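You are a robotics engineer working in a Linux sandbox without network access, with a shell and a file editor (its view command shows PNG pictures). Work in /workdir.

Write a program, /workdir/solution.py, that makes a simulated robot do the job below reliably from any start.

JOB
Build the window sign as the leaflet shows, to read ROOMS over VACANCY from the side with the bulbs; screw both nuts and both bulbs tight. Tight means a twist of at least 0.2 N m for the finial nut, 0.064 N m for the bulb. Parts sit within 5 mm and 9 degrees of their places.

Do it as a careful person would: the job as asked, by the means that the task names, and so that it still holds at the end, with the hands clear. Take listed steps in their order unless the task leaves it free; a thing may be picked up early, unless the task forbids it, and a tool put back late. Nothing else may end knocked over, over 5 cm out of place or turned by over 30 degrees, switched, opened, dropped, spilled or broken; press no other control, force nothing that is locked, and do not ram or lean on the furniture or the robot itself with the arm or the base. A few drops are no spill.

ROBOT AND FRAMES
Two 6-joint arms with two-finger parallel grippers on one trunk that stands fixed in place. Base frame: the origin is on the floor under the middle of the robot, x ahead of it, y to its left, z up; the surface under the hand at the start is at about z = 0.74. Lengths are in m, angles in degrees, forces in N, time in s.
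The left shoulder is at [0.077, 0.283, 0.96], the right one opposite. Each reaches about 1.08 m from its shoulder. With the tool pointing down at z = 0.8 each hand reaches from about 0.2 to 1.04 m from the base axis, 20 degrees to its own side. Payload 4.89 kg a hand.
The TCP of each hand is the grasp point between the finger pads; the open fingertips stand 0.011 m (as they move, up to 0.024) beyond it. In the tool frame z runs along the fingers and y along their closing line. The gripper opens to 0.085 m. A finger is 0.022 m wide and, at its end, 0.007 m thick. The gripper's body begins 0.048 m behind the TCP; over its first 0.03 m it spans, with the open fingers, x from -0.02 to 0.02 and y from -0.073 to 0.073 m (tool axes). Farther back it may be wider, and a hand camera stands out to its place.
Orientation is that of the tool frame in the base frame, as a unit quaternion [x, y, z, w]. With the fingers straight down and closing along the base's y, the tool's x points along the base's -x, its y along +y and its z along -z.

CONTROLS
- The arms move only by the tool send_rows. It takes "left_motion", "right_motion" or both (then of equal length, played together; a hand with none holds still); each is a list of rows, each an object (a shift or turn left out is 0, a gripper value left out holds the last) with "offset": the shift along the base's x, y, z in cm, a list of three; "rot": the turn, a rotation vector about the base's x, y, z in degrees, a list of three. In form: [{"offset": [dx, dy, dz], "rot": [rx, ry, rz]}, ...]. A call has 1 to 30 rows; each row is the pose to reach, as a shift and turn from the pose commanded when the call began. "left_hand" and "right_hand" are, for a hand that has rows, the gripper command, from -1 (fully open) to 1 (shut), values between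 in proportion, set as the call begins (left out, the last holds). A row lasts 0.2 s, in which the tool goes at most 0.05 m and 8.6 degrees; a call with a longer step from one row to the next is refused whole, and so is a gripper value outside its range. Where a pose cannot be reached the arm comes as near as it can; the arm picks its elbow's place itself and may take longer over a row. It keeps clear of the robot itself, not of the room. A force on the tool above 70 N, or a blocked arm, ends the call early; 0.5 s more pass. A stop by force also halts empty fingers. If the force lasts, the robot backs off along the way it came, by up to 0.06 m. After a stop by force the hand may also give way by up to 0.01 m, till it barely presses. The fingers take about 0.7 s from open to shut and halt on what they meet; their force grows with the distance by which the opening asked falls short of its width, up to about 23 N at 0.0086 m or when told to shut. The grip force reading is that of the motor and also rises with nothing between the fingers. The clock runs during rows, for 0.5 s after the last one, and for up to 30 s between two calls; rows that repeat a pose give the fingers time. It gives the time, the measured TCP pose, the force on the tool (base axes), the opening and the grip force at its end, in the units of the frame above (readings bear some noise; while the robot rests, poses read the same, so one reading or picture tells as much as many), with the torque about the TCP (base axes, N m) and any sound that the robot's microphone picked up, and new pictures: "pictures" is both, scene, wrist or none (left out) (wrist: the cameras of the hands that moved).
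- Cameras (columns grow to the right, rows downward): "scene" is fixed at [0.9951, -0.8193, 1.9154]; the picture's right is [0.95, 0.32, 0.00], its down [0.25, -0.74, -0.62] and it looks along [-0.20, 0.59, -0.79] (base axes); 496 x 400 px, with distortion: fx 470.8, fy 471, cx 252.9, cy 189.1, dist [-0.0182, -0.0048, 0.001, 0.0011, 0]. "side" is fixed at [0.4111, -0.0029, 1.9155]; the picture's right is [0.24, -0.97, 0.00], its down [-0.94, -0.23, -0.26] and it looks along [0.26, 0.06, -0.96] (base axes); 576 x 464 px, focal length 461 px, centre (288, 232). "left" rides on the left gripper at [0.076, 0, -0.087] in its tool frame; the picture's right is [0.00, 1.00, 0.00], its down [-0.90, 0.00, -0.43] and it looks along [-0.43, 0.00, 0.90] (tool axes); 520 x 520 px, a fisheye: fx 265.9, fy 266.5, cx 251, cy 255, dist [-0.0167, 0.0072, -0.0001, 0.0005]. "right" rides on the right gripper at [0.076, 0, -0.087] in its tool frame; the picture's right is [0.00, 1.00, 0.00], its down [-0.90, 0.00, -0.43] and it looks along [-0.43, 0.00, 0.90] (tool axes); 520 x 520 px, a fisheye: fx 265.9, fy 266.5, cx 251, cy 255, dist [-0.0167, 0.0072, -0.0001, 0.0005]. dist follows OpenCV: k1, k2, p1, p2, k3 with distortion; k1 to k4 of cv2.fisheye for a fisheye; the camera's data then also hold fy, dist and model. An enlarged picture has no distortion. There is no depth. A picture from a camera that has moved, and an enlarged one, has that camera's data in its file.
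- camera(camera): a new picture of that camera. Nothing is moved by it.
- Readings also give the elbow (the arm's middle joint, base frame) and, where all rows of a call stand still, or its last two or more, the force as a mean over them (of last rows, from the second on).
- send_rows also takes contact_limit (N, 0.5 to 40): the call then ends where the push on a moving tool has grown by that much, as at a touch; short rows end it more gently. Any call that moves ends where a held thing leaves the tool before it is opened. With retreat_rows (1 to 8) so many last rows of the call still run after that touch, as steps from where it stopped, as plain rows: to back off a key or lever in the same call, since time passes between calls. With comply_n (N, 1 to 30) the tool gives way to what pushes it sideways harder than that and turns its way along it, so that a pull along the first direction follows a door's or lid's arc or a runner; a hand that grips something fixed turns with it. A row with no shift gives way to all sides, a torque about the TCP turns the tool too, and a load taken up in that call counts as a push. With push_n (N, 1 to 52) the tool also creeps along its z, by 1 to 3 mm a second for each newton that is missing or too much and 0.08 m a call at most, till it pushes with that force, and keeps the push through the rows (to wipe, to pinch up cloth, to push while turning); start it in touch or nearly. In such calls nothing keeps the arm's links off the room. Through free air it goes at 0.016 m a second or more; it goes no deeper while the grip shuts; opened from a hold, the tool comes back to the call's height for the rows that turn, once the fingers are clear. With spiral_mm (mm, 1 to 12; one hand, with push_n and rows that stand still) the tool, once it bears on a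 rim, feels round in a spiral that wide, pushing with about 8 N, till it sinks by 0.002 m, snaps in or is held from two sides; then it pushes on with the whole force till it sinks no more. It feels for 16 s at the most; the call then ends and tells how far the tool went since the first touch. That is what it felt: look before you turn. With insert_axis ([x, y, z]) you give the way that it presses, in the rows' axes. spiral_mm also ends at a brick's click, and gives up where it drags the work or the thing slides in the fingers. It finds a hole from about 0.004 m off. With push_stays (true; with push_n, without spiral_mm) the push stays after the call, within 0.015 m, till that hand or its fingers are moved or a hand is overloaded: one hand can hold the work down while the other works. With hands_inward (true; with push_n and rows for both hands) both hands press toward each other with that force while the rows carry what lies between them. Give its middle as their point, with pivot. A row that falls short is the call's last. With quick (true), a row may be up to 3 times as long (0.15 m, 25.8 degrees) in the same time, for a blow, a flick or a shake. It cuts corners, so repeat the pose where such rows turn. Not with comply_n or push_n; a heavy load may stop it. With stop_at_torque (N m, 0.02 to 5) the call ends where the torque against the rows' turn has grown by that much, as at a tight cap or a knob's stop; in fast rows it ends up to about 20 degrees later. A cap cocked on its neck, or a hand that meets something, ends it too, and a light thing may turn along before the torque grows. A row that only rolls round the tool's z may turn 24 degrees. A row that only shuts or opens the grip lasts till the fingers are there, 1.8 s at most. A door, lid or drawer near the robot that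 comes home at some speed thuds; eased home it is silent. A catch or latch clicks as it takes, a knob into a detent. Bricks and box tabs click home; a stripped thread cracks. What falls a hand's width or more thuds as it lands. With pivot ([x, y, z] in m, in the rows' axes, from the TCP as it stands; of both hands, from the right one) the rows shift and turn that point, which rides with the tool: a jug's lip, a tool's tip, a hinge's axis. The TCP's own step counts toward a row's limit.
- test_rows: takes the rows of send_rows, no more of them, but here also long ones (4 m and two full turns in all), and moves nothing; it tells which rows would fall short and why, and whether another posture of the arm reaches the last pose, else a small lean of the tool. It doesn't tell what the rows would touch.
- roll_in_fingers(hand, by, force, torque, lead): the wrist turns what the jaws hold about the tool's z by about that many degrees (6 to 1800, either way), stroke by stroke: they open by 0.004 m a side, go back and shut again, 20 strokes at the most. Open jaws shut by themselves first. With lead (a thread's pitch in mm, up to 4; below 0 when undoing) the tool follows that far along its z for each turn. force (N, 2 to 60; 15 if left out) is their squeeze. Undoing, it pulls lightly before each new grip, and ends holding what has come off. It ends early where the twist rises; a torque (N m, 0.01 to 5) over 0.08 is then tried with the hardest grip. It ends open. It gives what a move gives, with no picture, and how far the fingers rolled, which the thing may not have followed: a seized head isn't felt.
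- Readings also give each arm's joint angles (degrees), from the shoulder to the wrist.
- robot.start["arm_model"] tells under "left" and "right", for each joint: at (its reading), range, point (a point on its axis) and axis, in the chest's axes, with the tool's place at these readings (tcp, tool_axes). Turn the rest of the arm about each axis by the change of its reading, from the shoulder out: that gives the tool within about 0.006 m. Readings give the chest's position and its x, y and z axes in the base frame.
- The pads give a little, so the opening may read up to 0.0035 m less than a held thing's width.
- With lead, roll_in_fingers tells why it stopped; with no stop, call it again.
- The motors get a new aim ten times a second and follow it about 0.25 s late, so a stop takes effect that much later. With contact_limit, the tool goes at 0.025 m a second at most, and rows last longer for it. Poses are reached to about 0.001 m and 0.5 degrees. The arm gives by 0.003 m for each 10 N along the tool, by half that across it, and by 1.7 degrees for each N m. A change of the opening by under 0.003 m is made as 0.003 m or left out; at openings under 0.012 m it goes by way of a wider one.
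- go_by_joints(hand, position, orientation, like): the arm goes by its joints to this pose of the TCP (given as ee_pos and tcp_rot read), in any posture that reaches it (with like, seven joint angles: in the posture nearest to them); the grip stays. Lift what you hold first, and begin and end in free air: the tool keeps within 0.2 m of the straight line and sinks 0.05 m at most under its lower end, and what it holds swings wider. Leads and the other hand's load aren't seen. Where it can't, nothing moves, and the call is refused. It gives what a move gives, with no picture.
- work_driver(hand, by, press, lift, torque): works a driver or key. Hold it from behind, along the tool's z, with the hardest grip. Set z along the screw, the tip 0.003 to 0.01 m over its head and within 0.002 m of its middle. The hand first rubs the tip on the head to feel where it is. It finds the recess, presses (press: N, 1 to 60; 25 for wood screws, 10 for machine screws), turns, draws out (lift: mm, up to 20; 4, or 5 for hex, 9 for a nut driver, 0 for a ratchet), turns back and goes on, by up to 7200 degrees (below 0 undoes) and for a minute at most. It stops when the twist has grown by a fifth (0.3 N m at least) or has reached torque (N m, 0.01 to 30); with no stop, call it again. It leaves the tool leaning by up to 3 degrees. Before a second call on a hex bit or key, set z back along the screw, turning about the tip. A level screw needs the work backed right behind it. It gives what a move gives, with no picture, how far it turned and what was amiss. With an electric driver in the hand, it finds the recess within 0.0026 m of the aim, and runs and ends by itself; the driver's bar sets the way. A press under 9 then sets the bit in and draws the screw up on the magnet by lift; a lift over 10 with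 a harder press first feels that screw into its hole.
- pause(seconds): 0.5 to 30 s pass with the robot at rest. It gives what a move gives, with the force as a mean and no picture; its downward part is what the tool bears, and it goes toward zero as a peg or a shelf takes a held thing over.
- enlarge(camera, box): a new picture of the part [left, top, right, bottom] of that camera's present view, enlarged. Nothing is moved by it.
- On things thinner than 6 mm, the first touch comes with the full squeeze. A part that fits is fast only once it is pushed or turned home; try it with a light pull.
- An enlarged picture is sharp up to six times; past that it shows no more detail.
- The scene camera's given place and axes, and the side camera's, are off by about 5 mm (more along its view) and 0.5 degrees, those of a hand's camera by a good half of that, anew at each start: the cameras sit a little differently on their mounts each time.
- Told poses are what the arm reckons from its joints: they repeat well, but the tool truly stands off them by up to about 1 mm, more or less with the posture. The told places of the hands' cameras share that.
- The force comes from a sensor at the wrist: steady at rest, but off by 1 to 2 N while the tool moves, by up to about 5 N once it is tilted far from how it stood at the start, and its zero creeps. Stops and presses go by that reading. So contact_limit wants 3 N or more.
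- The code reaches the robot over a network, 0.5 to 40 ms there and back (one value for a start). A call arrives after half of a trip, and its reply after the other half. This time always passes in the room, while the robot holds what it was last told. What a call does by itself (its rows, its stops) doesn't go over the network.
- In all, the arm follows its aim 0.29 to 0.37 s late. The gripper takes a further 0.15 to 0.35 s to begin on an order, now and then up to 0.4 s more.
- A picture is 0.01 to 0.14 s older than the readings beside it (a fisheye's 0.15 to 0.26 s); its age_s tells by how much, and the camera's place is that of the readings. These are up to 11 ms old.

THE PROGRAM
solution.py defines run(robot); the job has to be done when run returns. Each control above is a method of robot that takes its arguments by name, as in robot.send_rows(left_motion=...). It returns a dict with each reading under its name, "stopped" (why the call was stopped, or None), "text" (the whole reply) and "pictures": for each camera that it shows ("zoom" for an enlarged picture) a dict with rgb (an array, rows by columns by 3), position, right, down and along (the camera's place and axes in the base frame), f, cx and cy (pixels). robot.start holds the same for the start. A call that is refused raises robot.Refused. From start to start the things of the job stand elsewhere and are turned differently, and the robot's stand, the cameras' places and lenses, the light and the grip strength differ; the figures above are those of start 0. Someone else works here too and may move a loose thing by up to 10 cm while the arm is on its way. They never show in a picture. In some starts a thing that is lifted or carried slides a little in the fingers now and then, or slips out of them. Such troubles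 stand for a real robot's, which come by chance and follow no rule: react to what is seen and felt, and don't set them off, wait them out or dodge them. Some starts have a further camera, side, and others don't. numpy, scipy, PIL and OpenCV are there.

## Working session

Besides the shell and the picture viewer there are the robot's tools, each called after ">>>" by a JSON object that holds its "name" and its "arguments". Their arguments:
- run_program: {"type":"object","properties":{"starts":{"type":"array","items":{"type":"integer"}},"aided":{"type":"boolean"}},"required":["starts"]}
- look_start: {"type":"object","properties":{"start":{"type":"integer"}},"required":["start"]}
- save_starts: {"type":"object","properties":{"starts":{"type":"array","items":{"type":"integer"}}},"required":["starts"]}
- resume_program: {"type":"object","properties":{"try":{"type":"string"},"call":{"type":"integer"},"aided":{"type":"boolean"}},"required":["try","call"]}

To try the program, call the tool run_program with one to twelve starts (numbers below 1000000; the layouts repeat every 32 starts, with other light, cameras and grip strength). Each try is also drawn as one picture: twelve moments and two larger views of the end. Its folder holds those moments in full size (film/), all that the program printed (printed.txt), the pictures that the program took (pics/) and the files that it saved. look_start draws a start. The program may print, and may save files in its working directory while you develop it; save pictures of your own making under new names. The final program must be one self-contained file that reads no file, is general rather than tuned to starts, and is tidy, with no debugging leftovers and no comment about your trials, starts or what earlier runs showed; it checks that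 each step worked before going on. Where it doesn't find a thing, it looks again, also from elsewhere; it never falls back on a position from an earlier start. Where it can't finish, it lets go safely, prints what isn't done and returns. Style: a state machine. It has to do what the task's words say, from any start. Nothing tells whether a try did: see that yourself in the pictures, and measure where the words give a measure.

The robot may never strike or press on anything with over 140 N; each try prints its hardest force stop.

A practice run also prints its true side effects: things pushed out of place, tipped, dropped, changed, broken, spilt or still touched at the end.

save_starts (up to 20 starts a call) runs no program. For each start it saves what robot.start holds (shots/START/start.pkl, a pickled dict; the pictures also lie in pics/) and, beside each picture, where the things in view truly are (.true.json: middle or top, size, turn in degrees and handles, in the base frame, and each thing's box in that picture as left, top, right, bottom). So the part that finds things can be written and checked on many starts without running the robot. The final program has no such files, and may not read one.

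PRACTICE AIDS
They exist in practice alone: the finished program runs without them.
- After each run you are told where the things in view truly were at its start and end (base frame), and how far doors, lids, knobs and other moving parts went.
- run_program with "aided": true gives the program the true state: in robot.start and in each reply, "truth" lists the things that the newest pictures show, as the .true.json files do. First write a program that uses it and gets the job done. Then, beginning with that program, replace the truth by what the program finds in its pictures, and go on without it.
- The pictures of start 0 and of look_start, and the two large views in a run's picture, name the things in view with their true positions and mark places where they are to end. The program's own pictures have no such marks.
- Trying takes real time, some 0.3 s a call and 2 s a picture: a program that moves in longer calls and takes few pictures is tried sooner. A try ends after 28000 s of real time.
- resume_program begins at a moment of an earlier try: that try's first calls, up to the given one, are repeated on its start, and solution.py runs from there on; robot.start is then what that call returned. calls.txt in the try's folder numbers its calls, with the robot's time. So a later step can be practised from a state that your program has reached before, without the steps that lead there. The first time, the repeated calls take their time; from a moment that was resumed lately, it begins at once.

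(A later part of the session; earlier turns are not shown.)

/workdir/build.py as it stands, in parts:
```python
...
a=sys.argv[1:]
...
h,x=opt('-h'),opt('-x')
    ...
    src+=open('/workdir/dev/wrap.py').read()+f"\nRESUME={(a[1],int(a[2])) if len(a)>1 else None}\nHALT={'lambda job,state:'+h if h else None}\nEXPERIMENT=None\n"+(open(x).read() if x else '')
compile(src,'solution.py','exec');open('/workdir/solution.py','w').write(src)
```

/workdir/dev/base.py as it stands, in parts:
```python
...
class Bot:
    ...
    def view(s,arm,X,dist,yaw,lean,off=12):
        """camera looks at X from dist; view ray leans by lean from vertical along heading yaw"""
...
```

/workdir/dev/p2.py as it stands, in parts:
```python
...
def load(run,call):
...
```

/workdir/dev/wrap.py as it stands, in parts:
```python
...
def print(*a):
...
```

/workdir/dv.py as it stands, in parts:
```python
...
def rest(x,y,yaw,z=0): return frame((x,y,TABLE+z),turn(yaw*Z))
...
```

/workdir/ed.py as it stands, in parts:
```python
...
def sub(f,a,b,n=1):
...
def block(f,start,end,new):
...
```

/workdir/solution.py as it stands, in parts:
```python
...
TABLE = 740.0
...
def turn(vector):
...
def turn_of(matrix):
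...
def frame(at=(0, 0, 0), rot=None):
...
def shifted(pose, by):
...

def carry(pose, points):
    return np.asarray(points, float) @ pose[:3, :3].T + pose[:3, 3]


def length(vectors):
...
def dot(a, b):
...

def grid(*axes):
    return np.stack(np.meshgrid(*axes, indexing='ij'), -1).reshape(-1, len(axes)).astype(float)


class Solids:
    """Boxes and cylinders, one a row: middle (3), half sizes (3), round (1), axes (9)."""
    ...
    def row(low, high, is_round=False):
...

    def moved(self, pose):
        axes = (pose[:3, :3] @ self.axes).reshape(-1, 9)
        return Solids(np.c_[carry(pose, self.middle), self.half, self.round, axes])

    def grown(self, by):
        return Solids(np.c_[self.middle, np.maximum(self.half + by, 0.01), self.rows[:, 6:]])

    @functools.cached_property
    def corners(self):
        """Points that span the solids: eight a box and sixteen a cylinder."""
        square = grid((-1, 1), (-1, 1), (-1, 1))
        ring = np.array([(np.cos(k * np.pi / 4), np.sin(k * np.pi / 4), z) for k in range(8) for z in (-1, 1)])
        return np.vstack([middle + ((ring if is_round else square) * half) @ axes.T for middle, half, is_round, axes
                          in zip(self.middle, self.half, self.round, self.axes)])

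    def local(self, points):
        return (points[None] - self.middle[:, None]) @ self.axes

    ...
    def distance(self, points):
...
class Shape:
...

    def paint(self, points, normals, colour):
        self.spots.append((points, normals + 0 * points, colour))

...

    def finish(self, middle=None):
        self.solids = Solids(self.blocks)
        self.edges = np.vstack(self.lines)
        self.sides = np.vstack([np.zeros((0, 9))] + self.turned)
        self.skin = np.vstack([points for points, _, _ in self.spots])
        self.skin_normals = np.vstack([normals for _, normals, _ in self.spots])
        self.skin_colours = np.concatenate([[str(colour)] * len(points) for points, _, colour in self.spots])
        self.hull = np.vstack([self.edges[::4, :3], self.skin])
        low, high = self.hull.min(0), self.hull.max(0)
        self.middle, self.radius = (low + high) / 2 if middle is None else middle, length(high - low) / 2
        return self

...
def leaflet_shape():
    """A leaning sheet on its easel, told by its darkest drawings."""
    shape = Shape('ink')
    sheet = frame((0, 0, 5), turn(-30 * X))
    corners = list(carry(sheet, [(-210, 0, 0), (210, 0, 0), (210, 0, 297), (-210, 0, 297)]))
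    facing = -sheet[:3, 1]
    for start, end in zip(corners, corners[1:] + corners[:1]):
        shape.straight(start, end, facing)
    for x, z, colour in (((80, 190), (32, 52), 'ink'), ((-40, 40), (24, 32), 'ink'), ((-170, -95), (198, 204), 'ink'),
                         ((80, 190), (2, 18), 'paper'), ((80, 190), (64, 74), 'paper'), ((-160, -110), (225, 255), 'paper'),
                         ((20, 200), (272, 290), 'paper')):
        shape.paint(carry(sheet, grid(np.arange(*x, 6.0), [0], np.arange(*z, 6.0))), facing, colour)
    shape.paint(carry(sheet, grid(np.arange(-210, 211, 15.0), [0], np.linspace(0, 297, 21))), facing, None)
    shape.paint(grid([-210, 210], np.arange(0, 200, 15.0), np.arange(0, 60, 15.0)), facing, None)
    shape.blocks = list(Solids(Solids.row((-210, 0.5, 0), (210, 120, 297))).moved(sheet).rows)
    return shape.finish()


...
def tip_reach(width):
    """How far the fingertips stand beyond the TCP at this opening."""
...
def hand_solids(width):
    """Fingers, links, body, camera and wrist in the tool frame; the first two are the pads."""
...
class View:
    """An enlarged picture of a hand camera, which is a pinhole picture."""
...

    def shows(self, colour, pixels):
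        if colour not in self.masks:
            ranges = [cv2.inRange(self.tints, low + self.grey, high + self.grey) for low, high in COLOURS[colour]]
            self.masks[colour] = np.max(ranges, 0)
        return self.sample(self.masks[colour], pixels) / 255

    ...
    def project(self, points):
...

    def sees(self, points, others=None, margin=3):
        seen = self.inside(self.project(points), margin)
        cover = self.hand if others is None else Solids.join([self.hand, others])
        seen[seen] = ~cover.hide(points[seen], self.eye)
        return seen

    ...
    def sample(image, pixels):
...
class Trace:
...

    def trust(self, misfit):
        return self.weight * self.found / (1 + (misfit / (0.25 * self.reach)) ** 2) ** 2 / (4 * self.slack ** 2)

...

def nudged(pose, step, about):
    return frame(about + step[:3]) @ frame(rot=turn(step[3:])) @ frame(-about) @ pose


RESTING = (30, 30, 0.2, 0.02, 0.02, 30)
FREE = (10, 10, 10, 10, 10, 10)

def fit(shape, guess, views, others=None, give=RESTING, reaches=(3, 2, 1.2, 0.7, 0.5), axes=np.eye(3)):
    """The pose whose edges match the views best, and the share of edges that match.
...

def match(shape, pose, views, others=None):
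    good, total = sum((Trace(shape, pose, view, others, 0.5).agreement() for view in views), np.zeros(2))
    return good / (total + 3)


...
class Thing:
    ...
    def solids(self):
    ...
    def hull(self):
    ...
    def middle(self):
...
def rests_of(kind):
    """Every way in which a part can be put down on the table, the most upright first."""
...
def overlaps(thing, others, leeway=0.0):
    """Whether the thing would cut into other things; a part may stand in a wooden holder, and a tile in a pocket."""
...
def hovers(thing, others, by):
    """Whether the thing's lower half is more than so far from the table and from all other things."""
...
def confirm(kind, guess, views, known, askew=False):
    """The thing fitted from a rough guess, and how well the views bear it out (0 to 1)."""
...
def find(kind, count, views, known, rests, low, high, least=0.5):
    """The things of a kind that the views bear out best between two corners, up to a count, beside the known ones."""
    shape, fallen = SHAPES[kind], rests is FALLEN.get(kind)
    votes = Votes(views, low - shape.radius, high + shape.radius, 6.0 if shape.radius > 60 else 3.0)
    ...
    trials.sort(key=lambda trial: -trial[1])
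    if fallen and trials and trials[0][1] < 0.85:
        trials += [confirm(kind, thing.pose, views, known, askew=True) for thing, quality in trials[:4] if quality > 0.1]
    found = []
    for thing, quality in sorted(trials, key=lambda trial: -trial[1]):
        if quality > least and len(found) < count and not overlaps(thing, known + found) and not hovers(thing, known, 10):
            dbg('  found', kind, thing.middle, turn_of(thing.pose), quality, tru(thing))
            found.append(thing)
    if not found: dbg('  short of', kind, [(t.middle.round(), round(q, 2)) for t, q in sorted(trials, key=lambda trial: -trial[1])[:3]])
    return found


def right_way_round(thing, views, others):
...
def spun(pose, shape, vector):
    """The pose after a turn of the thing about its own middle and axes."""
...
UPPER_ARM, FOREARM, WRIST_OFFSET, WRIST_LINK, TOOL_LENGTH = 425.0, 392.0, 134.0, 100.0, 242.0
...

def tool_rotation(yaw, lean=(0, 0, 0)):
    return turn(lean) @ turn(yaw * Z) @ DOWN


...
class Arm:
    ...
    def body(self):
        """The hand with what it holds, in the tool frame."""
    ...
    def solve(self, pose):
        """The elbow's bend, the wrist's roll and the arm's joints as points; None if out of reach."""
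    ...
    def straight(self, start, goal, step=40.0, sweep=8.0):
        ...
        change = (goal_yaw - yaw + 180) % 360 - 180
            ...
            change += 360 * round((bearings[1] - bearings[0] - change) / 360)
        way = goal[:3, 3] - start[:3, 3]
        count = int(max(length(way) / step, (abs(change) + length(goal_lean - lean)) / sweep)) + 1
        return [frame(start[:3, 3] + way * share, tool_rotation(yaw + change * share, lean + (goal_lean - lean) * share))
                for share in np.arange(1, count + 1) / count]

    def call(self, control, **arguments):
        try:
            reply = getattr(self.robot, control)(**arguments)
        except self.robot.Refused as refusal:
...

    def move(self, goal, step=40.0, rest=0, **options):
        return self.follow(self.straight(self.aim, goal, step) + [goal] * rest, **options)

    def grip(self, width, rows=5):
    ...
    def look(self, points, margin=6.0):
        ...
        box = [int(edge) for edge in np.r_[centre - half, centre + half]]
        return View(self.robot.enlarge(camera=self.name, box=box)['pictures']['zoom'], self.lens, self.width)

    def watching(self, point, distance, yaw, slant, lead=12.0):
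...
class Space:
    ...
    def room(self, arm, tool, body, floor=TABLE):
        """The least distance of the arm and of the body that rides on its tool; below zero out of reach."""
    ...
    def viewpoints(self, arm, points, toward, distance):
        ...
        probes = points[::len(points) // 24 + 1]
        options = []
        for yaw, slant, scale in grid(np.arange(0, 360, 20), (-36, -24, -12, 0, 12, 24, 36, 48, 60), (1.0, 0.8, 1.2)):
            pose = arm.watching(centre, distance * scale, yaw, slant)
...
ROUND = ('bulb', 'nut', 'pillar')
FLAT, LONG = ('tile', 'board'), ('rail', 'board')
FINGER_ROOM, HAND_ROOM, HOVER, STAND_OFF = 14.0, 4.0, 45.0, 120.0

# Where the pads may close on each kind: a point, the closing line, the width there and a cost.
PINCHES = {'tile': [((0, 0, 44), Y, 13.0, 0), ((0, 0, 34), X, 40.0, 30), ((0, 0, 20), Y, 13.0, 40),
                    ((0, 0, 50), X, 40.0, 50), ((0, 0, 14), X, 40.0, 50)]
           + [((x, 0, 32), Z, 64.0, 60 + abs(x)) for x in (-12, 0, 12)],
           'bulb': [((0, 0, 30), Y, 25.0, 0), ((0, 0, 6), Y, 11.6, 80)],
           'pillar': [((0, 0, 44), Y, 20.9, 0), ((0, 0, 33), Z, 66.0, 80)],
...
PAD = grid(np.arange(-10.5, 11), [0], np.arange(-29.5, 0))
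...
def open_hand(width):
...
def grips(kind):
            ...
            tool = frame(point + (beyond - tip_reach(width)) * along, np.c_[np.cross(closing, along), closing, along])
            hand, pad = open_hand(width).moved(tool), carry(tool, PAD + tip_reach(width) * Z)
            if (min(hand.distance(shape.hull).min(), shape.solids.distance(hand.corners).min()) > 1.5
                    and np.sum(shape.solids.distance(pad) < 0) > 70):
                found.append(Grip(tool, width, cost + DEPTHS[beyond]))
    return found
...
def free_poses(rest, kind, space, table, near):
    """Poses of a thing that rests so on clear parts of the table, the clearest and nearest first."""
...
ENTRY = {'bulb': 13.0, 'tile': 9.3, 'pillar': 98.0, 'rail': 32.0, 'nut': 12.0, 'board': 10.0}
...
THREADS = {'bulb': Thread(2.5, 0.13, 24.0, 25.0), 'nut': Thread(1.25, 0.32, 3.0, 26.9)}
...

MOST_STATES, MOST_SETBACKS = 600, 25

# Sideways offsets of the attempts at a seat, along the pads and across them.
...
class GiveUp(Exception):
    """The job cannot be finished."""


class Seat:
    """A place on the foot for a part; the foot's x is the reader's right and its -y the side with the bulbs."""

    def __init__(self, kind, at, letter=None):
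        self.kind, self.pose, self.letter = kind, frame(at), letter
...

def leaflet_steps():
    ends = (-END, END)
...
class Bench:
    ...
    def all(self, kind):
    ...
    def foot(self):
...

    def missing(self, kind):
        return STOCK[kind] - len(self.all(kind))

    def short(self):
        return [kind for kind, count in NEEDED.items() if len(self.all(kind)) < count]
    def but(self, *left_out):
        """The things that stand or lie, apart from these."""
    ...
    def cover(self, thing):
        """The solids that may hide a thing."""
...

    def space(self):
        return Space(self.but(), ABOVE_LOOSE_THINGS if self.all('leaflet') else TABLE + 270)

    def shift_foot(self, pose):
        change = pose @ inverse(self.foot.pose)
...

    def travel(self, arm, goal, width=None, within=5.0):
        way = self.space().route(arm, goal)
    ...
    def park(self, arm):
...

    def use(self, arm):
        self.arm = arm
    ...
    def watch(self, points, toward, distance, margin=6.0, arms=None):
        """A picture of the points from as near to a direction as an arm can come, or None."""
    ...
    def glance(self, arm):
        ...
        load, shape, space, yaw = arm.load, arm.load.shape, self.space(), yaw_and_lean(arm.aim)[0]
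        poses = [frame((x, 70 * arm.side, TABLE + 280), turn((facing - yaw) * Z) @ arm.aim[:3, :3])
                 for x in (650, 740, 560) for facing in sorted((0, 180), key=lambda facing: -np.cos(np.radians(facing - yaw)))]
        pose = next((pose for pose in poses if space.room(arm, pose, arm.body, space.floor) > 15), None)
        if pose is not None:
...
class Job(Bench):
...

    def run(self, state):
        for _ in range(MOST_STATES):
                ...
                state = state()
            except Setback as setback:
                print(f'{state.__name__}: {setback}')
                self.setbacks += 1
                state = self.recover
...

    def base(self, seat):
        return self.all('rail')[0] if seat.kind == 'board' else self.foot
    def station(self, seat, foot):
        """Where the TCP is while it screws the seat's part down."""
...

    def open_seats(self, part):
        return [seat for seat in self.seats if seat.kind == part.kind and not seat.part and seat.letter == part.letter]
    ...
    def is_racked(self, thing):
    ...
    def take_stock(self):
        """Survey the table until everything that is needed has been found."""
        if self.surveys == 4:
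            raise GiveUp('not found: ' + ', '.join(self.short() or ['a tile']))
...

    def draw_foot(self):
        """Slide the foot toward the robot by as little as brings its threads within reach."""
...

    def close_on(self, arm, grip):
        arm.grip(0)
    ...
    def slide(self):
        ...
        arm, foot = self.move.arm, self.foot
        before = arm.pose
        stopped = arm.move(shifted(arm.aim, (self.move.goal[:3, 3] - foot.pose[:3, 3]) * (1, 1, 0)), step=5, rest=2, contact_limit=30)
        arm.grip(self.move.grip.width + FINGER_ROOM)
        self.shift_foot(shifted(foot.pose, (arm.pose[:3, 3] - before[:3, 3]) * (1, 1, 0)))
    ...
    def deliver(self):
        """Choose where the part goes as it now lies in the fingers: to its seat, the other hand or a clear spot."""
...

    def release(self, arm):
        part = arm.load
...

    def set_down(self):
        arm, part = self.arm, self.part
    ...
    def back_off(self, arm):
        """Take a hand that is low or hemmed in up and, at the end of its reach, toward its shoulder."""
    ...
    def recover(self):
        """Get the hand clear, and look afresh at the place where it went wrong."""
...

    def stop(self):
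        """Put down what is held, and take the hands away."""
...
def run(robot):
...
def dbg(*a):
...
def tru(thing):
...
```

```bash
cd /workdir && ls runs/030_start108 | head -20; cat dev/wrap.py | head -120; cat zp.py
```

```text
calls.txt
film
film.png
log.txt
ov0030refit.jpg
ov0031refit.jpg
ov0037refit.jpg
ov0038refit.jpg
ov0039regard.jpg
ov0040regard.jpg
ov0041sight.jpg
ov0042regard.jpg
ov0043regard.jpg
ov0043sight.jpg
ov0044regard.jpg
ov0046gauge.jpg
ov0047refit.jpg
ov0049gauge.jpg
ov0051refit.jpg
ov0052refit.jpg


# ---- dev wrapper
import pickle, time, traceback, os
np.set_printoptions(precision=2, suppress=True, linewidth=250)
_LOG=[];_T0=time.time()
def _fmt(a):
    if isinstance(a,(float,np.floating)): return f'{a:.2f}'
    if isinstance(a,(tuple,list)): return '('+','.join(_fmt(b) for b in a)+')'
    if isinstance(a,np.ndarray): return _fmt(a.item()) if a.ndim==0 else '['+' '.join(f'{b:.2f}'.rstrip('0').rstrip('.') for b in a.ravel())+']'
    return str(a)
def dbg(*a):
    with open('log.txt','a') as f: f.write(' '.join(_fmt(b) for b in a)+'\n')
_print=print
def print(*a):
    dbg('!!',*a);_print(f'[{_Count.n}]',*[str(b)[:150] for b in a])
class _Count:
    n=0;pics=0
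    def __init__(s,robot): s.__dict__['r']=robot
    def __getattr__(s,k):
        v=getattr(s.r,k)
        if k in('start','Refused'): return v
        def f(**kw):
            _Count.n+=1
            if k=='enlarge': _Count.pics+=1;open('zooms.txt','a').write(f"{_Count.pics} {kw['camera']} {_LAST.get(kw['camera']+'_gripper_width',0.085)}\n")
            r=v(**kw)
            if 'sound' in r.get('text','') or 'thud' in r.get('text',''): dbg('  SOUND',[l for l in r['text'].split('\n') if 'sound' in l or 'thud' in l])
            if r.get('truth'):
                tr=r['truth'];_TRUTH[:]=tr['things'] if isinstance(tr,dict) else tr
                for t in _TRUTH:
                    c=1000*np.array(t['centre']);old=_SEEN.setdefault(t['name'],[])
                    if not any(length(c-o)<4 for o in old):
                        if _Count.n>60 and c[2]<790 and min(length(c-1000*np.array(_LAST.get(h+'_ee_pos',(0,0,0)))) for h in('left','right'))>75: dbg('  TRUE',_Count.n,t['name'],c,t['yaw'],t['tilt'])
                        old.append(c)
            _LAST.update({k:v for k,v in r.items() if k.endswith(('ee_pos','gripper_width'))})
            return r
        return f
_TRUTH=[];_SEEN={};_LAST={}
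def dbg_view(tag,view,shape,pose,others):
    im=view.rgb.astype(np.uint8).copy();t=Trace(shape,pose,view,others,0.5)
    for p,o,f in zip(t.pixels,t.offset,t.found):
        q=np.round(p).astype(int);im[q[1]:q[1]+2,q[0]:q[0]+2]=(0,255,0) if abs(o)<t.slack and f>.3 else (255,0,255)
    cv2.imwrite(f'ov{_Count.pics:04d}{tag}.jpg',im[:,:,::-1],[1,80])
_NAMES={'foot':'foot','tile':'tile','bulb':'bulb','nut':'nut','pillar':'pillar','rail':'rail','board':'board'}
def tru(thing):
    try:
        c=[t for t in _TRUTH if _NAMES.get(thing.kind,thing.kind) in t['name']]
        if not c: return ''
        t=min(c,key=lambda t:length(1000*np.array(t['centre'])-thing.middle))
        return 'T'+_fmt((thing.middle-1000*np.array(t['centre'])).round(1))+f" {t['yaw']:.0f}/{t['tilt']}"
    except Exception as e: return repr(e)
def _dump(job,state):
    ix=lambda t:job.things.index(t) if t in job.things else None
    sx=lambda s:job.seats.index(s) if s else None
    m=job.move
    return dict(state=state.__name__,pics=_Count.pics,things=[(t.kind,t.pose,t.letter,sx(t.seat),t.setbacks) for t in job.things],seats=[(ix(s.part),s.done) for s in job.seats],
      homes=[t.home for t in job.things],slid=[(a.slid,a.span,a.likeness) for a in job.arms],arms=[(a.lens.mount,a.lens.cast,a.aim,ix(a.load),a.grasp) for a in job.arms],arm=job.arms.index(job.arm),table=job.table,part=ix(job.part),seat=sx(job.seat),
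      move=m and (m.cost,job.arms.index(m.arm),m.start,tuple(m.grip),m.goal),
      plain={k:v for k,v in job.__dict__.items() if k in('goal','surveys','attempts','setbacks','calibrated')},readings={k:v for k,v in job.arm.readings.items() if k not in('pictures',)})
def _load(job,d):
    job.things=[]
    for k,p,l,s,n in d['things']:
        t=Thing(k,p);t.letter,t.seat,t.setbacks=l,None if s is None else job.seats[s],n;job.things.append(t)
    for t,h in zip(job.things,d.get('homes',[])): t.home=h
    for a,h in zip(job.arms,d.get('slid',[])): a.slid,a.span,a.likeness=h if isinstance(h,tuple) else (h,a.width,1.0)
    th=lambda i:None if i is None else job.things[i]
    for s,(p,dn) in zip(job.seats,d['seats']): s.part,s.done=th(p),dn
    for a,(m,c,aim,l,g) in zip(job.arms,d['arms']): a.lens.mount,a.lens.cast,a.aim,a.load,a.grasp=m,c,aim,th(l),g
    job.arm,job.table,job.part,job.seat=job.arms[d['arm']],d['table'],th(d['part']),None if d['seat'] is None else job.seats[d['seat']]
    m=d['move'];job.move=m and Move(m[0],job.arms[m[1]],m[2],Grip(*m[3]),m[4]);job.__dict__.update(d['plain'])
    return getattr(job,{'insert':'deliver','approach':'deliver','pick':'examine','plan':'examine','draw_out':'examine'}.get(d['state'],d['state']))
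_STATES={}
class _Halt(Exception): pass
def dbg_state(job,state):
    dbg(f'@{_Count.n} p{_Count.pics} t{job.arm.readings["time_s"]:.0f} r{time.time()-_T0:.0f}',state.__name__,job.part.kind if job.part else '',job.part.letter or '' if job.part else '')
    _STATES[_Count.n]=_dump(job,state);pickle.dump(_STATES,open('states.pkl','wb'))
    if HALT and HALT(job,state.__name__): raise _Halt
_run=run
def run(robot):
    robot=_Count(robot)
    try:
        if not RESUME:
            pickle.dump(robot.start,open('start.pkl','wb'));_run(robot)
        else:
            folder,call=RESUME;d=pickle.load(open(f'/workdir/runs/{folder}/states.pkl','rb'))[call];_Count.n=call;_Count.pics=d.get('pics',0);open('offset.txt','w').write(str(_Count.pics))
            st=pickle.load(open(f'/workdir/runs/{folder}/start.pkl','rb'));pickle.dump(st,open('start.pkl','wb'))
            robot.start.update({**st,**d['readings']})
            job=Job(robot);state=_load(job,d)
            (EXPERIMENT or Job.run)(job,state);print('done',[str(s) for s in job.seats if not s.done])
    except _Halt: print('halted')
    _print('real',round(time.time()-_T0),'calls',_Count.n,'pics',_Count.pics)
# zp.py RUN cols scale p p a:b ... -> /tmp/a.png   (p = ordinal of the enlarged picture; overlay if saved)
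import sys,glob,os
from sheet import *
run=glob.glob(f'/workdir/runs/{sys.argv[1]}*')[0];cols=int(sys.argv[2]);sc=float(sys.argv[3]);ims=[]
allf=sorted(glob.glob(f'{run}/pics/*zoom.png'),key=lambda f:int(os.path.basename(f).split('_')[0]))
off=int(open(f'{run}/offset.txt').read()) if os.path.exists(f'{run}/offset.txt') else 0
for a in sys.argv[4:]:
    raw=a.endswith('r');a=a.rstrip('r')
    lo,hi=(map(int,a.split(':')) if ':' in a else (int(a),int(a)))
    for n in range(lo,hi+1):
        for f in (not raw and sorted(glob.glob(f'{run}/ov{n:04d}*.jpg'))) or [allf[n-1-off]]:
            i=cv2.imread(f)[:,:,::-1].copy()
            if sc!=1:i=cv2.resize(i,None,fx=sc,fy=sc,interpolation=cv2.INTER_AREA)
            cv2.putText(i,os.path.basename(f)[2:-4] if 'ov' in os.path.basename(f) else str(n),(5,18),0,.55,(255,0,255),2);ims.append(i)
print(len(ims));sheet(ims,cols,'/tmp/a.png')
```

```bash
cd /workdir && python zp.py 030_start108 3 0.7 30 31 32r 51 52 53 && python - <<'E'
import pickle,numpy as np
np.set_printoptions(precision=1,suppress=True)
S=pickle.load(open('runs/030_start108/states.pkl','rb'))
for n in (80,87):
    d=S[n];print(n,d['state'],{k:v for k,v in d['readings'].items() if k.startswith('right') and 'joint' not in k})
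m=S[80]['move'];print(m[2]@m[3][0])
E
```

```text
6
80 pick {'right_ee_pos': [0.4, -0.5597, 1.1001], 'right_tcp_rot': [-0.001, 1.0, 0.001, 0.002], 'right_force': [0.7, 0.3, -1.1], 'right_moment': [-0.02, 0.1, -0.01], 'right_gripper_width': 0.0852, 'right_grasp_force': 0.0, 'right_elbow': [-0.0431, -0.3109, 1.358], 'right_mean force': [0.66, 0.42, -1.14]}
87 recover {'right_ee_pos': [0.6364, -0.0265, 0.7861], 'right_tcp_rot': [-0.697, 0.705, 0.11, -0.075], 'right_force': [-0.4, 0.9, -0.7], 'right_moment': [-0.09, -0.02, 0.04], 'right_gripper_width': 0.0389, 'right_grasp_force': 0.0, 'right_elbow': [0.3441, -0.3071, 1.2548], 'right_mean force': [-0.27, 0.76, -0.44]}
[[ -0.   -1.   -0.3 635.3]
 [ -1.    0.    0.1 -26. ]
 [ -0.    0.3  -1.  778.7]
 [  0.    0.    0.    1. ]]
```

View /tmp/a.png

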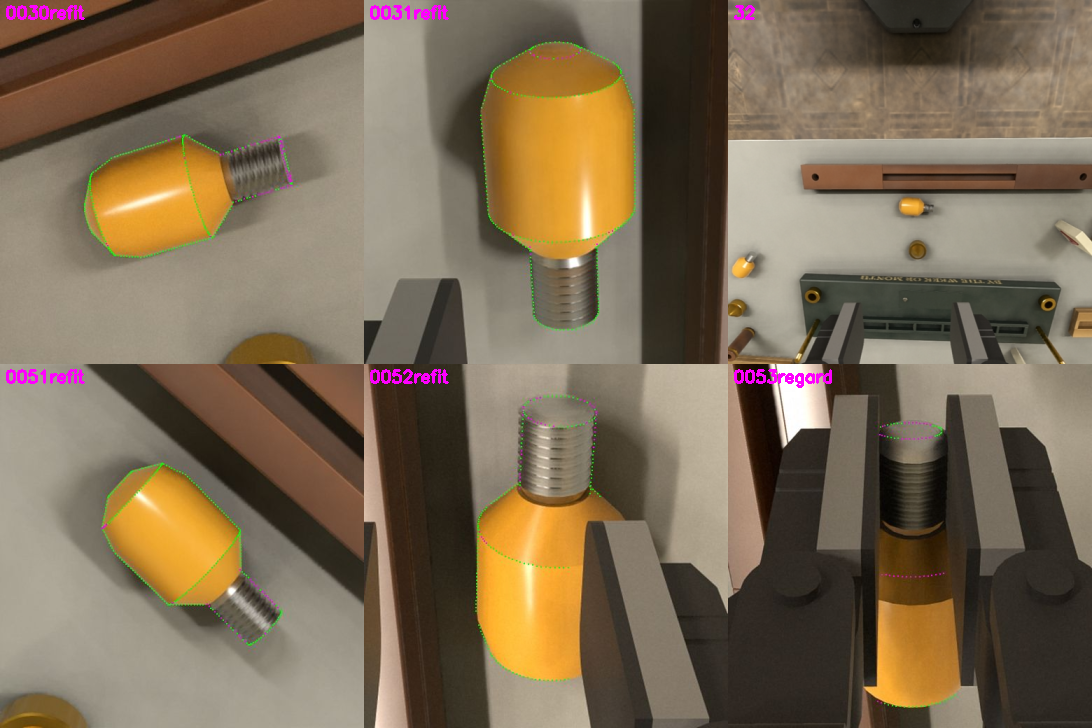

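```bash
cd /workdir && cat ed.py && python - <<'E'
from ed import *
sub(P,"""            hand, pad = open_hand(width).moved(tool), carry(tool, PAD + tip_reach(width) * Z)
            if (min(hand.distance(shape.hull).min(), shape.solids.distance(hand.corners).min()) > 1.5
                    and np.sum(shape.solids.distance(pad) < 0) > 70):
""","""            hand = open_hand(width).moved(tool)
            flank, least_area = (width / 2 - 0.6, 45) if kind in ROUND else (0, 70)
            area = np.sum(shape.solids.distance(carry(tool, PAD + (0, flank, tip_reach(width)))) < 0)
            if area > least_area and apart(hand, shape) > 1.5:
""")
sub(P,'''@functools.cache
def grips(kind):
    """The tool poses, in the thing's frame, at which the hand fits round it."""''','''def apart(hand, shape):
    return min(hand.distance(shape.hull).min(), shape.solids.distance(hand.corners).min())


@functools.cache
def grips(kind):
    """The tool poses, in the thing's frame, at which the hand fits round it and the pads bear on enough of it."""''')
E
python build.py final && python - <<'E'
import solution as s, collections, numpy as np
for k in s.PINCHES:
    g=s.grips(k);print(k,len(g),sorted(collections.Counter((x.width,x.cost) for x in g).items())[:14])
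E
awk 'length>120{print FILENAME": "FNR": "length}' solution.py | wc -l; python -m pyflakes solution.py 2>&1 | head; python -m pycodestyle --version
```

```text
import re
def sub(f,a,b,n=1):
    f='/workdir/'+f;s=open(f).read();assert s.count(a)>=1,(f,a);assert n==0 or s.count(a)==n,(s.count(a),a);open(f,'w').write(s.replace(a,b))
def block(f,start,end,new):
    "replace from the text start up to (not including) the text end"
    f='/workdir/'+f;s=open(f).read();assert s.count(start)==1,(s.count(start),start);i=s.index(start);j=s.index(end,i+len(start)) if end else len(s);open(f,'w').write(s[:i]+new+s[j:])
A,B,C,D,M,S,P,J=['src/'+n+'.py' for n in('a_geometry','b_shapes','c_fit','d_search','e_motion','f_space','g_plan','h_job')]
W='dev/wrap.py'
tile 1812 [((13.0, 0), 48), ((13.0, 1), 48), ((13.0, 4), 48), ((13.0, 10), 48), ((13.0, 20), 48), ((13.0, 40), 48), ((13.0, 41), 48), ((13.0, 44), 48), ((13.0, 50), 48), ((13.0, 60), 48), ((40.0, 30), 48), ((40.0, 31), 48), ((40.0, 34), 48), ((40.0, 40), 48)]
bulb 139 [((11.6, 80), 15), ((11.6, 81), 15), ((11.6, 84), 9), ((11.6, 90), 4), ((25.0, 0), 24), ((25.0, 1), 24), ((25.0, 4), 24), ((25.0, 10), 24)]
pillar 110 [((20.9, 0), 24), ((20.9, 1), 24), ((20.9, 4), 24), ((20.9, 10), 24), ((20.9, 20), 14)]
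nut 96 [((26.9, 0), 24), ((26.9, 1), 24), ((26.9, 4), 24), ((26.9, 10), 24)]
rail 720 [((20.0, 40), 24), ((20.0, 41), 24), ((20.0, 44), 24), ((20.0, 50), 24), ((20.0, 60), 24), ((20.0, 90), 48), ((20.0, 91), 48), ((20.0, 94), 48), ((20.0, 100), 48), ((20.0, 110), 48), ((32.0, 0), 24), ((32.0, 1), 24), ((32.0, 4), 24), ((32.0, 10), 24)]
board 600 [((8.0, 0), 20), ((8.0, 1), 24), ((8.0, 4), 24), ((8.0, 10), 24), ((8.0, 20), 28), ((73.0, 60), 72), ((73.0, 61), 72), ((73.0, 64), 72), ((73.0, 70), 72), ((73.0, 80), 32), ((76.0, 70), 36), ((76.0, 71), 36), ((76.0, 74), 36), ((76.0, 80), 36)]
foot 16 [((23.8, 1), 6), ((23.8, 4), 6), ((23.8, 10), 4)]
24
python3.13: No module named pyflakes
python3.13: No module named pycodestyle
```

```bash
cd /workdir && python - <<'E'
from ed import *
sub(P,"(width / 2 - 0.6, 45)","(width / 2 - 0.7, 45)")
E
python build.py final && python - <<'E'
import solution as s, collections, numpy as np
for k in s.ROUND:
    g=s.grips(k);print(k,len(g),sorted(collections.Counter((x.width,x.cost) for x in g).items())[:14])
E
awk 'length>120{print FNR": "length": "$0}' solution.py
```

```text
bulb 139 [((11.6, 80), 15), ((11.6, 81), 15), ((11.6, 84), 9), ((11.6, 90), 4), ((25.0, 0), 24), ((25.0, 1), 24), ((25.0, 4), 24), ((25.0, 10), 24)]
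nut 96 [((26.9, 0), 24), ((26.9, 1), 24), ((26.9, 4), 24), ((26.9, 10), 24)]
pillar 230 [((20.9, 0), 24), ((20.9, 1), 24), ((20.9, 4), 24), ((20.9, 10), 24), ((20.9, 20), 14), ((66.0, 80), 24), ((66.0, 81), 24), ((66.0, 84), 24), ((66.0, 90), 24), ((66.0, 100), 24)]
353: 124:                          ((80, 190), (2, 18), 'paper'), ((80, 190), (64, 74), 'paper'), ((-160, -110), (225, 255), 'paper'),
527: 123:         self.normals[dot(view.project(self.points + outward[keep] @ pose[:3, :3].T) - self.pixels, self.normals) < 0] *= -1
600: 127:             score += (dot(view.sample(view.edge_field, pixels), doubled) + 0.5 * (within - beyond) * trace.limb) @ trace.weight
836: 121:         trials += [confirm(kind, thing.pose, views, known, askew=True) for thing, quality in trials[:4] if quality > 0.1]
839: 122:         if quality > least and len(found) < count and not overlaps(thing, known + found) and not hovers(thing, known, 10):
850: 123:     turned = [fit(thing.shape, spun(thing.pose, thing.shape, 180 * axis), views, others, (1, 1, 1, 1, 1, 1), (1.2, 0.6))[0]
1019: 127:         rise = np.arctan2(forearm_end @ out, forearm_end[2]) - np.arctan2(FOREARM * np.sin(bend), UPPER_ARM + FOREARM * cosine)
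1033: 121:         return [frame(start[:3, 3] + way * share, tool_rotation(yaw + change * share, lean + (goal_lean - lean) * share))
1091: 124: SHELF_AND_CHEST = Solids([Solids.row((900, -2000, 1330), (2000, 2000, 2000)), Solids.row((-200, -420, 0), (150, 420, 980))])
1197: 139:            'rail': [((x, 0, 10), line, width, abs(x) + cost) for x in (-50, 0, 50) for line, width, cost in ((Y, 32.0, 0), (Z, 20.0, 40))],
1198: 127:            'board': [((0, 0, 54), Y, 8.0, 0)] + [((x, 0, 36.5), Z, 73.0, 60) for x in (-48, 48)] + [((0, 0, 38), Z, 76.0, 70)],
1552: 123:         """The nearest pose, turned like the tool, from which the camera sees an end of the foot or rail; with that end."""
1619: 127:                  for x in (650, 740, 560) for facing in sorted((0, 180), key=lambda facing: -np.cos(np.radians(facing - yaw)))]
1624: 121:         view, axes = self.watch(load.hull, 0.4 * Z - arm.side * Y, 280 + shape.radius, 30, [arm.other]), arm.pose[:3, :3]
1740: 123:         return [thing for thing in self.but(*kept) if thing.kind in ENTRY and not thing.seat and not self.is_racked(thing)]
1826: 124:         parts = [part for part in self.all(waiting[0].kind) if not part.seat and (not part.letter or self.open_seats(part))]
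1829: 121:         self.part = min(parts, key=lambda part: (part.setbacks + 2.5 * self.is_racked(part) - 0.5 * (0 < part.moves < 6),
1835: 126:         tools = [frame(self.station(seat, foot) + HOVER * Z, tool_rotation(0)) for seat in self.seats if seat.kind in THREADS]
1846: 122:                 path = Solids.join([Solids(foot.solids.rows[:1]).moved(frame(share * shift)) for share in (0.3, 0.65, 1)])
1901: 121:             if all(space.room(arm, shifted(tool, by), hand_solids(0), TABLE - 15) > 2 for by in (0 * Z, way, HOVER * Z)):
1950: 134:         stopped = arm.move(shifted(arm.aim, (self.move.goal[:3, 3] - foot.pose[:3, 3]) * (1, 1, 0)), step=5, rest=2, contact_limit=30)
1976: 126:         spots = (pose for rest in rests_of(part.kind) for pose in free_poses(rest, part.kind, space, self.table, part.middle))
2089: 122:             arm.move(shifted(arm.aim, (bottom - arm.aim)[2, 3] * Z), step=2 if entry < 40 else 4, rest=2, contact_limit=6)
2178: 124:             reply = arm.call('roll_in_fingers', hand=arm.name, by=stroke, force=15, torque=thread.torque, lead=thread.pitch)
```

```bash
cd /workdir && python - <<'E'
from ed import *
block(B,"    for x, z, colour in (((80, 190), (32, 52), 'ink')","    shape.paint(carry(sheet, grid(np.arange(-210","""    patches = {'ink': [((80, 190), (32, 52)), ((-40, 40), (24, 32)), ((-170, -95), (198, 204))],
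               'paper': [((80, 190), (2, 18)), ((80, 190), (64, 74)), ((-160, -110), (225, 255)),
                         ((20, 200), (272, 290))]}
    for colour, boxes in patches.items():
        for x, z in boxes:
            shape.paint(carry(sheet, grid(np.arange(*x, 6.0), [0], np.arange(*z, 6.0))), facing, colour)
""")
sub(C,"""        self.normals[dot(view.project(self.points + outward[keep] @ pose[:3, :3].T) - self.pixels, self.normals) < 0] *= -1
""","""        outside = view.project(self.points + outward[keep] @ pose[:3, :3].T)
        self.normals[dot(outside - self.pixels, self.normals) < 0] *= -1
""")
sub(C,"""            score += (dot(view.sample(view.edge_field, pixels), doubled) + 0.5 * (within - beyond) * trace.limb) @ trace.weight
""","""            aligned = dot(view.sample(view.edge_field, pixels), doubled)
            score += (aligned + 0.5 * (within - beyond) * trace.limb) @ trace.weight
""")
block(D,"    if fallen and trials and trials[0][1] < 0.85:","    if not found: dbg","""    if fallen and trials and trials[0][1] < 0.85:
        likely = [thing for thing, quality in trials[:4] if quality > 0.1]
        trials += [confirm(kind, thing.pose, views, known, askew=True) for thing in likely]
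    found = []
    for thing, quality in sorted(trials, key=lambda trial: -trial[1]):
        if quality <= least or len(found) == count:
            break
        if not overlaps(thing, known + found) and not hovers(thing, known, 10):
            dbg('  found', kind, thing.middle, turn_of(thing.pose), quality, tru(thing))
            found.append(thing)
""")
sub(D,"""    turned = [fit(thing.shape, spun(thing.pose, thing.shape, 180 * axis), views, others, (1, 1, 1, 1, 1, 1), (1.2, 0.6))[0]
              for axis in (X, Y, Z)]
    best = max(turned, key=evidence)
""","""    guesses = [spun(thing.pose, thing.shape, 180 * axis) for axis in (X, Y, Z)]
    turned = [fit(thing.shape, guess, views, others, np.ones(6), (1.2, 0.6))[0] for guess in guesses]
    best = max(turned, key=evidence)
""")
sub(M,"""        rise = np.arctan2(forearm_end @ out, forearm_end[2]) - np.arctan2(FOREARM * np.sin(bend), UPPER_ARM + FOREARM * cosine)
""","""        rise = (np.arctan2(forearm_end @ out, forearm_end[2])
                - np.arctan2(FOREARM * np.sin(bend), UPPER_ARM + FOREARM * cosine))
""")
sub(M,"""        way = goal[:3, 3] - start[:3, 3]
        count = int(max(length(way) / step, (abs(change) + length(goal_lean - lean)) / sweep)) + 1
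        return [frame(start[:3, 3] + way * share, tool_rotation(yaw + change * share, lean + (goal_lean - lean) * share))
""","""        way, tilt = goal[:3, 3] - start[:3, 3], goal_lean - lean
        count = int(max(length(way) / step, (abs(change) + length(tilt)) / sweep)) + 1
        return [frame(start[:3, 3] + way * share, tool_rotation(yaw + change * share, lean + tilt * share))
""")
sub(M,"""    def call(self, control, **arguments):
""","""    def call(self, control, **arguments):
        \"\"\"Work a control of the robot and keep its readings; a refusal is a setback.\"\"\"
""")
sub(M,"""    def move(self, goal, step=40.0, rest=0, **options):
""","""    def move(self, goal, step=40.0, rest=0, **options):
        \"\"\"Go straight to the goal in rows of at most a step, and stay there for some rows more.\"\"\"
""")
sub(M,"""        return View(self.robot.enlarge(camera=self.name, box=box)['pictures']['zoom'], self.lens, self.width)
""","""        return View(self.call('enlarge', camera=self.name, box=box)['pictures']['zoom'], self.lens, self.width)
""")
sub(M,"""def tool_rotation(yaw, lean=(0, 0, 0)):
""","""def tool_rotation(yaw, lean=(0, 0, 0)):
    \"\"\"The hand pointing down, turned about the vertical and then leant by a rotation vector.\"\"\"
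""")
sub(S,"""SHELF_AND_CHEST = Solids([Solids.row((900, -2000, 1330), (2000, 2000, 2000)), Solids.row((-200, -420, 0), (150, 420, 980))])
""","""SHELF_AND_CHEST = Solids([Solids.row((900, -2000, 1330), (2000, 2000, 2000)),
                          Solids.row((-200, -420, 0), (150, 420, 980))])
""")
sub(P,"""           'rail': [((x, 0, 10), line, width, abs(x) + cost) for x in (-50, 0, 50) for line, width, cost in ((Y, 32.0, 0), (Z, 20.0, 40))],
           'board': [((0, 0, 54), Y, 8.0, 0)] + [((x, 0, 36.5), Z, 73.0, 60) for x in (-48, 48)] + [((0, 0, 38), Z, 76.0, 70)],
""","""           'rail': [((x, 0, 10), line, width, abs(x) + cost) for x in (-50, 0, 50)
                    for line, width, cost in ((Y, 32.0, 0), (Z, 20.0, 40))],
           'board': [((0, 0, 54), Y, 8.0, 0), ((-48, 0, 36.5), Z, 73.0, 60), ((48, 0, 36.5), Z, 73.0, 60),
                     ((0, 0, 38), Z, 76.0, 70)],
""")
sub(P,"""                    ((0, 0, 50), X, 40.0, 50), ((0, 0, 14), X, 40.0, 50)]
           + [((x, 0, 32), Z, 64.0, 60 + abs(x)) for x in (-12, 0, 12)],
""","""                    ((0, 0, 50), X, 40.0, 50), ((0, 0, 14), X, 40.0, 50),
                    ((-12, 0, 32), Z, 64.0, 72), ((0, 0, 32), Z, 64.0, 60), ((12, 0, 32), Z, 64.0, 72)],
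""")
sub(J,'''"""The nearest pose, turned like the tool, from which the camera sees an end of the foot or rail; with that end."""''','''"""The nearest pose, turned like the tool, whose camera sees an end of the foot or rail; with that end."""''')
sub(J,"""        poses = [frame((x, 70 * arm.side, TABLE + 280), turn((facing - yaw) * Z) @ arm.aim[:3, :3])
                 for x in (650, 740, 560) for facing in sorted((0, 180), key=lambda facing: -np.cos(np.radians(facing - yaw)))]
""","""        poses = [frame((x, 70 * arm.side, TABLE + 280), turn((facing - yaw) * Z) @ arm.aim[:3, :3])
                 for x in (650, 740, 560) for facing in ((0, 180) if abs(yaw) < 90 else (180, 0))]
""")
sub(J,"""        view, axes = self.watch(load.hull, 0.4 * Z - arm.side * Y, 280 + shape.radius, 30, [arm.other]), arm.pose[:3, :3]
        self.use(arm)
        if view:
            span, others = np.arange(-18, 18.1, 1.2), self.cover(load)
""","""        view = self.watch(load.hull, 0.4 * Z - arm.side * Y, 280 + shape.radius, 30, [arm.other])
        self.use(arm)
        if view:
            span, others, axes = np.arange(-18, 18.1, 1.2), self.cover(load), arm.pose[:3, :3]
""")
sub(J,"""        return [thing for thing in self.but(*kept) if thing.kind in ENTRY and not thing.seat and not self.is_racked(thing)]
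""","""        parts = [thing for thing in self.but(*kept) if thing.kind in ENTRY]
        return [part for part in parts if not part.seat and not self.is_racked(part)]
""")
block(J,"        parts = [part for part in self.all(waiting[0].kind)","    def draw_foot(self):",'''        parts = [part for part in self.all(waiting[0].kind)
                 if not part.seat and (not part.letter or self.open_seats(part))]
        if not parts:
            return self.take_stock
        self.part = min(parts, key=self.precedence)
        return self.examine

    def precedence(self, part):
        """Parts that gave no trouble come first, then those that lie on others, then the nearest."""
        trouble = part.setbacks + 2.5 * self.is_racked(part) - 0.5 * (0 < part.moves < 6)
        return trouble, part.hull[:, 2].min() < TABLE + 12, part.middle[0]

    def within_reach(self, foot, bend):
        """Whether an upright hand comes to every thread of a foot at this pose, with the elbow still so bent."""
        stations = [self.station(seat, foot) for seat in self.seats if seat.kind in THREADS]
        tools = [frame(station + HOVER * Z, tool_rotation(0)) for station in stations]
        return all(any((arm.solve(tool) or [0])[0] > bend for arm in self.arms) for tool in tools)

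''')
sub(J,"""        options = []
        for shift in grid(np.arange(-120, 1, 5)""","""        slab, options = Solids(foot.solids.rows[:1]), []
        for shift in grid(np.arange(-120, 1, 5)""")
sub(J,"Solids(foot.solids.rows[:1]).moved(frame(share * shift))","slab.moved(frame(share * shift))")
sub(J,"""            if all(space.room(arm, shifted(tool, by), hand_solids(0), TABLE - 15) > 2 for by in (0 * Z, way, HOVER * Z)):
""","""            stops = tool, shifted(tool, way), shifted(tool, HOVER * Z)
            if all(space.room(arm, stop, hand_solids(0), TABLE - 15) > 2 for stop in stops):
""")
sub(J,"""        before = arm.pose
        stopped = arm.move(shifted(arm.aim, (self.move.goal[:3, 3] - foot.pose[:3, 3]) * (1, 1, 0)), step=5, rest=2, contact_limit=30)
""","""        before, way = arm.pose, (self.move.goal[:3, 3] - foot.pose[:3, 3]) * (1, 1, 0)
        stopped = arm.move(shifted(arm.aim, way), step=5, rest=2, contact_limit=30)
""")
sub(J,"""        spots = (pose for rest in rests_of(part.kind) for pose in free_poses(rest, part.kind, space, self.table, part.middle))
""","""        spots = (pose for rest in rests_of(part.kind)
                 for pose in free_poses(rest, part.kind, space, self.table, part.middle))
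""")
sub(J,"""            arm.move(shifted(arm.aim, (bottom - arm.aim)[2, 3] * Z), step=2 if entry < 40 else 4, rest=2, contact_limit=6)
""","""            below = shifted(arm.aim, (bottom - arm.aim)[2, 3] * Z)
            arm.move(below, step=2 if entry < 40 else 4, rest=2, contact_limit=6)
""")
sub(J,"""            reply = arm.call('roll_in_fingers', hand=arm.name, by=stroke, force=15, torque=thread.torque, lead=thread.pitch)
""","""            reply = arm.call('roll_in_fingers', hand=arm.name, by=stroke, force=15, torque=thread.torque,
                             lead=thread.pitch)
""")
# docstrings
def doc(f,head,text,ind=8):
    sub(f,head+'\n',head+'\n'+' '*ind+'"""'+text+'"""\n')
doc(J,"    def close_on(self, arm, grip):","Shut the fingers, and check by their opening that they have the part.")
doc(J,"    def release(self, arm):","Let go of the load and lift the hand clear of it.")
doc(J,"    def set_down(self):","Put the part on its clear spot, and look how it has come to rest.")
doc(J,"    def missing(self, kind):","How many things of the kind are not accounted for.")
doc(J,"    def short(self):","The kinds of which the job needs more than are accounted for.")
doc(J,"    def space(self):","The free room; until the tall leaflet has been found, the hands keep high.")
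doc(J,"    def shift_foot(self, pose):","Note a new pose of the foot, and move all that sits on it along.")
doc(J,"    def travel(self, arm, goal, width=None, within=5.0):","Go to the goal by a free way, with the fingers set to a width.")
doc(J,"    def use(self, arm):","Work with this arm; the other one goes out of the way unless it holds a thing.")
doc(J,"    def run(self, state):","Go from state to state; whatever goes wrong in one leads to recover.")
doc(J,"    def base(self, seat):","The thing that the seat is on.")
doc(J,"    def open_seats(self, part):","The empty seats that take this part.")
doc(J,"def leaflet_steps():","The seats, step by step in the order of the leaflet.",4)
doc(C,"def nudged(pose, step, about):","The pose after a shift and a turn about a point, given as six numbers.",4)
doc(C,"def match(shape, pose, views, others=None):","The share of the model's edges that the views show where the pose puts them.",4)
doc(C,"    def shows(self, colour, pixels):","1 for the pixels that have the colour and 0 for the others.")
doc(C,"    def sees(self, points, others=None, margin=3):","Which points are in the picture and hidden neither by the hand nor by the other solids.")
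doc(C,"    def trust(self, misfit):","The weight of each edge point in a fit; it fades for those that are far off.")
doc(A,"def carry(pose, points):","Points given in the pose's frame, in the frame that the pose is given in.",4)
doc(A,"def grid(*axes):","Every combination of the values along the axes, one a row.",4)
doc(B,"    def finish(self, middle=None):","Gather what has been added into arrays.")
doc(B,"    def paint(self, points, normals, colour):","Spots of the skin with their outward normals.")
sub(C,"""RESTING = (30, 30, 0.2, 0.02, 0.02, 30)
""","""# How far a guess may be off in each shift and turn: for a thing that rests level, and for one that lies any way.
RESTING = (30, 30, 0.2, 0.02, 0.02, 30)
""")
sub(P,"FINGER_ROOM, HAND_ROOM, HOVER, STAND_OFF = 14.0, 4.0, 45.0, 120.0\n","""FINGER_ROOM, HAND_ROOM = 14.0, 4.0
HOVER, STAND_OFF = 45.0, 120.0
""")
sub(J,"""MOST_STATES, MOST_SETBACKS = 600, 25
""","""MOST_STATES, MOST_SETBACKS, MOST_SURVEYS = 600, 25, 4
""")
sub(J,"if self.surveys == 4:","if self.surveys == MOST_SURVEYS:")
sub(J,'''    """The job cannot be finished."""

''','''    """The job cannot be finished."""


# A step fails by a setback, or by a reckoning that is left with nothing to work on.
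TROUBLES = (Setback, ValueError, LookupError)

''')
sub(J,"""            except Setback as setback:
                print(f'{state.__name__}: {setback}')
""","""            except TROUBLES as trouble:
                print(f'{state.__name__}: {trouble}')
                if not isinstance(trouble, Setback): dbg(traceback.format_exc())
""")
block(J,"    def stop(self):","def run(robot):",'''    def put_down(self, arm):
        """Let go of the load on a clear spot or, failing that, on whatever lies under it."""
        self.seat = self.goal = None
        arm.slid, arm.likeness, self.part = False, 0.0, arm.load
        try:
            set_down = self.deliver()
            set_down()
        except (GiveUp, *TROUBLES) as trouble:
            print(f'put_down: {trouble}')
        if arm.load:
            lowest = carry(arm.aim, arm.body.corners)[:, 2].min()
            arm.move(shifted(arm.aim, (TABLE - lowest) * Z), step=4, contact_limit=4)
            self.release(arm)

    def stop(self):
        """Put down what is held, and take the hands away."""
        for arm in sorted(self.arms, key=lambda arm: not arm.load):
            try:
                if arm.load:
                    self.put_down(arm)
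                self.back_off(arm)
                self.park(arm)
            except TROUBLES as trouble:
                print(f'The {arm.name} hand stays where it is: {trouble}')


''')
E
python build.py final; awk 'length>120{print FNR": "length": "$0}' solution.py; wc -l solution.py
python - <<'E'
import ast,re,collections
s=open('/workdir/solution.py').read();t=ast.parse(s)
names=collections.Counter(re.findall(r'[A-Za-z_]\w*',re.sub(r'"""[\s\S]*?"""|#.*','',s)))
print('used once:',[n for n,c in names.items() if c==1 and (re.search(rf'(def|class) {n}\b',s) or re.search(rf'^{n}\b|^.*\b{n}\b[^=\n(]*= ',s,re.M))][:80])
for f in ast.walk(t):
    if isinstance(f,ast.FunctionDef):
        st={n.id for n in ast.walk(f) if isinstance(n,ast.Name) and isinstance(n.ctx,ast.Store)}|{a.arg for a in f.args.args}
        ld={n.id for n in ast.walk(f) if isinstance(n,ast.Name) and isinstance(n.ctx,ast.Load)}
        if st-ld-{'_'}: print(f.name,st-ld-{'_'})
E
```

```text
2333 solution.py
used once: ['_hand', '_motion', '__str__']
watching {'self'}
go {'self'}
look {'self'}
station {'self'}
```

```bash
cd /workdir && python build.py dev -h "_Count.n>1500"
```

```text
(no output)
```

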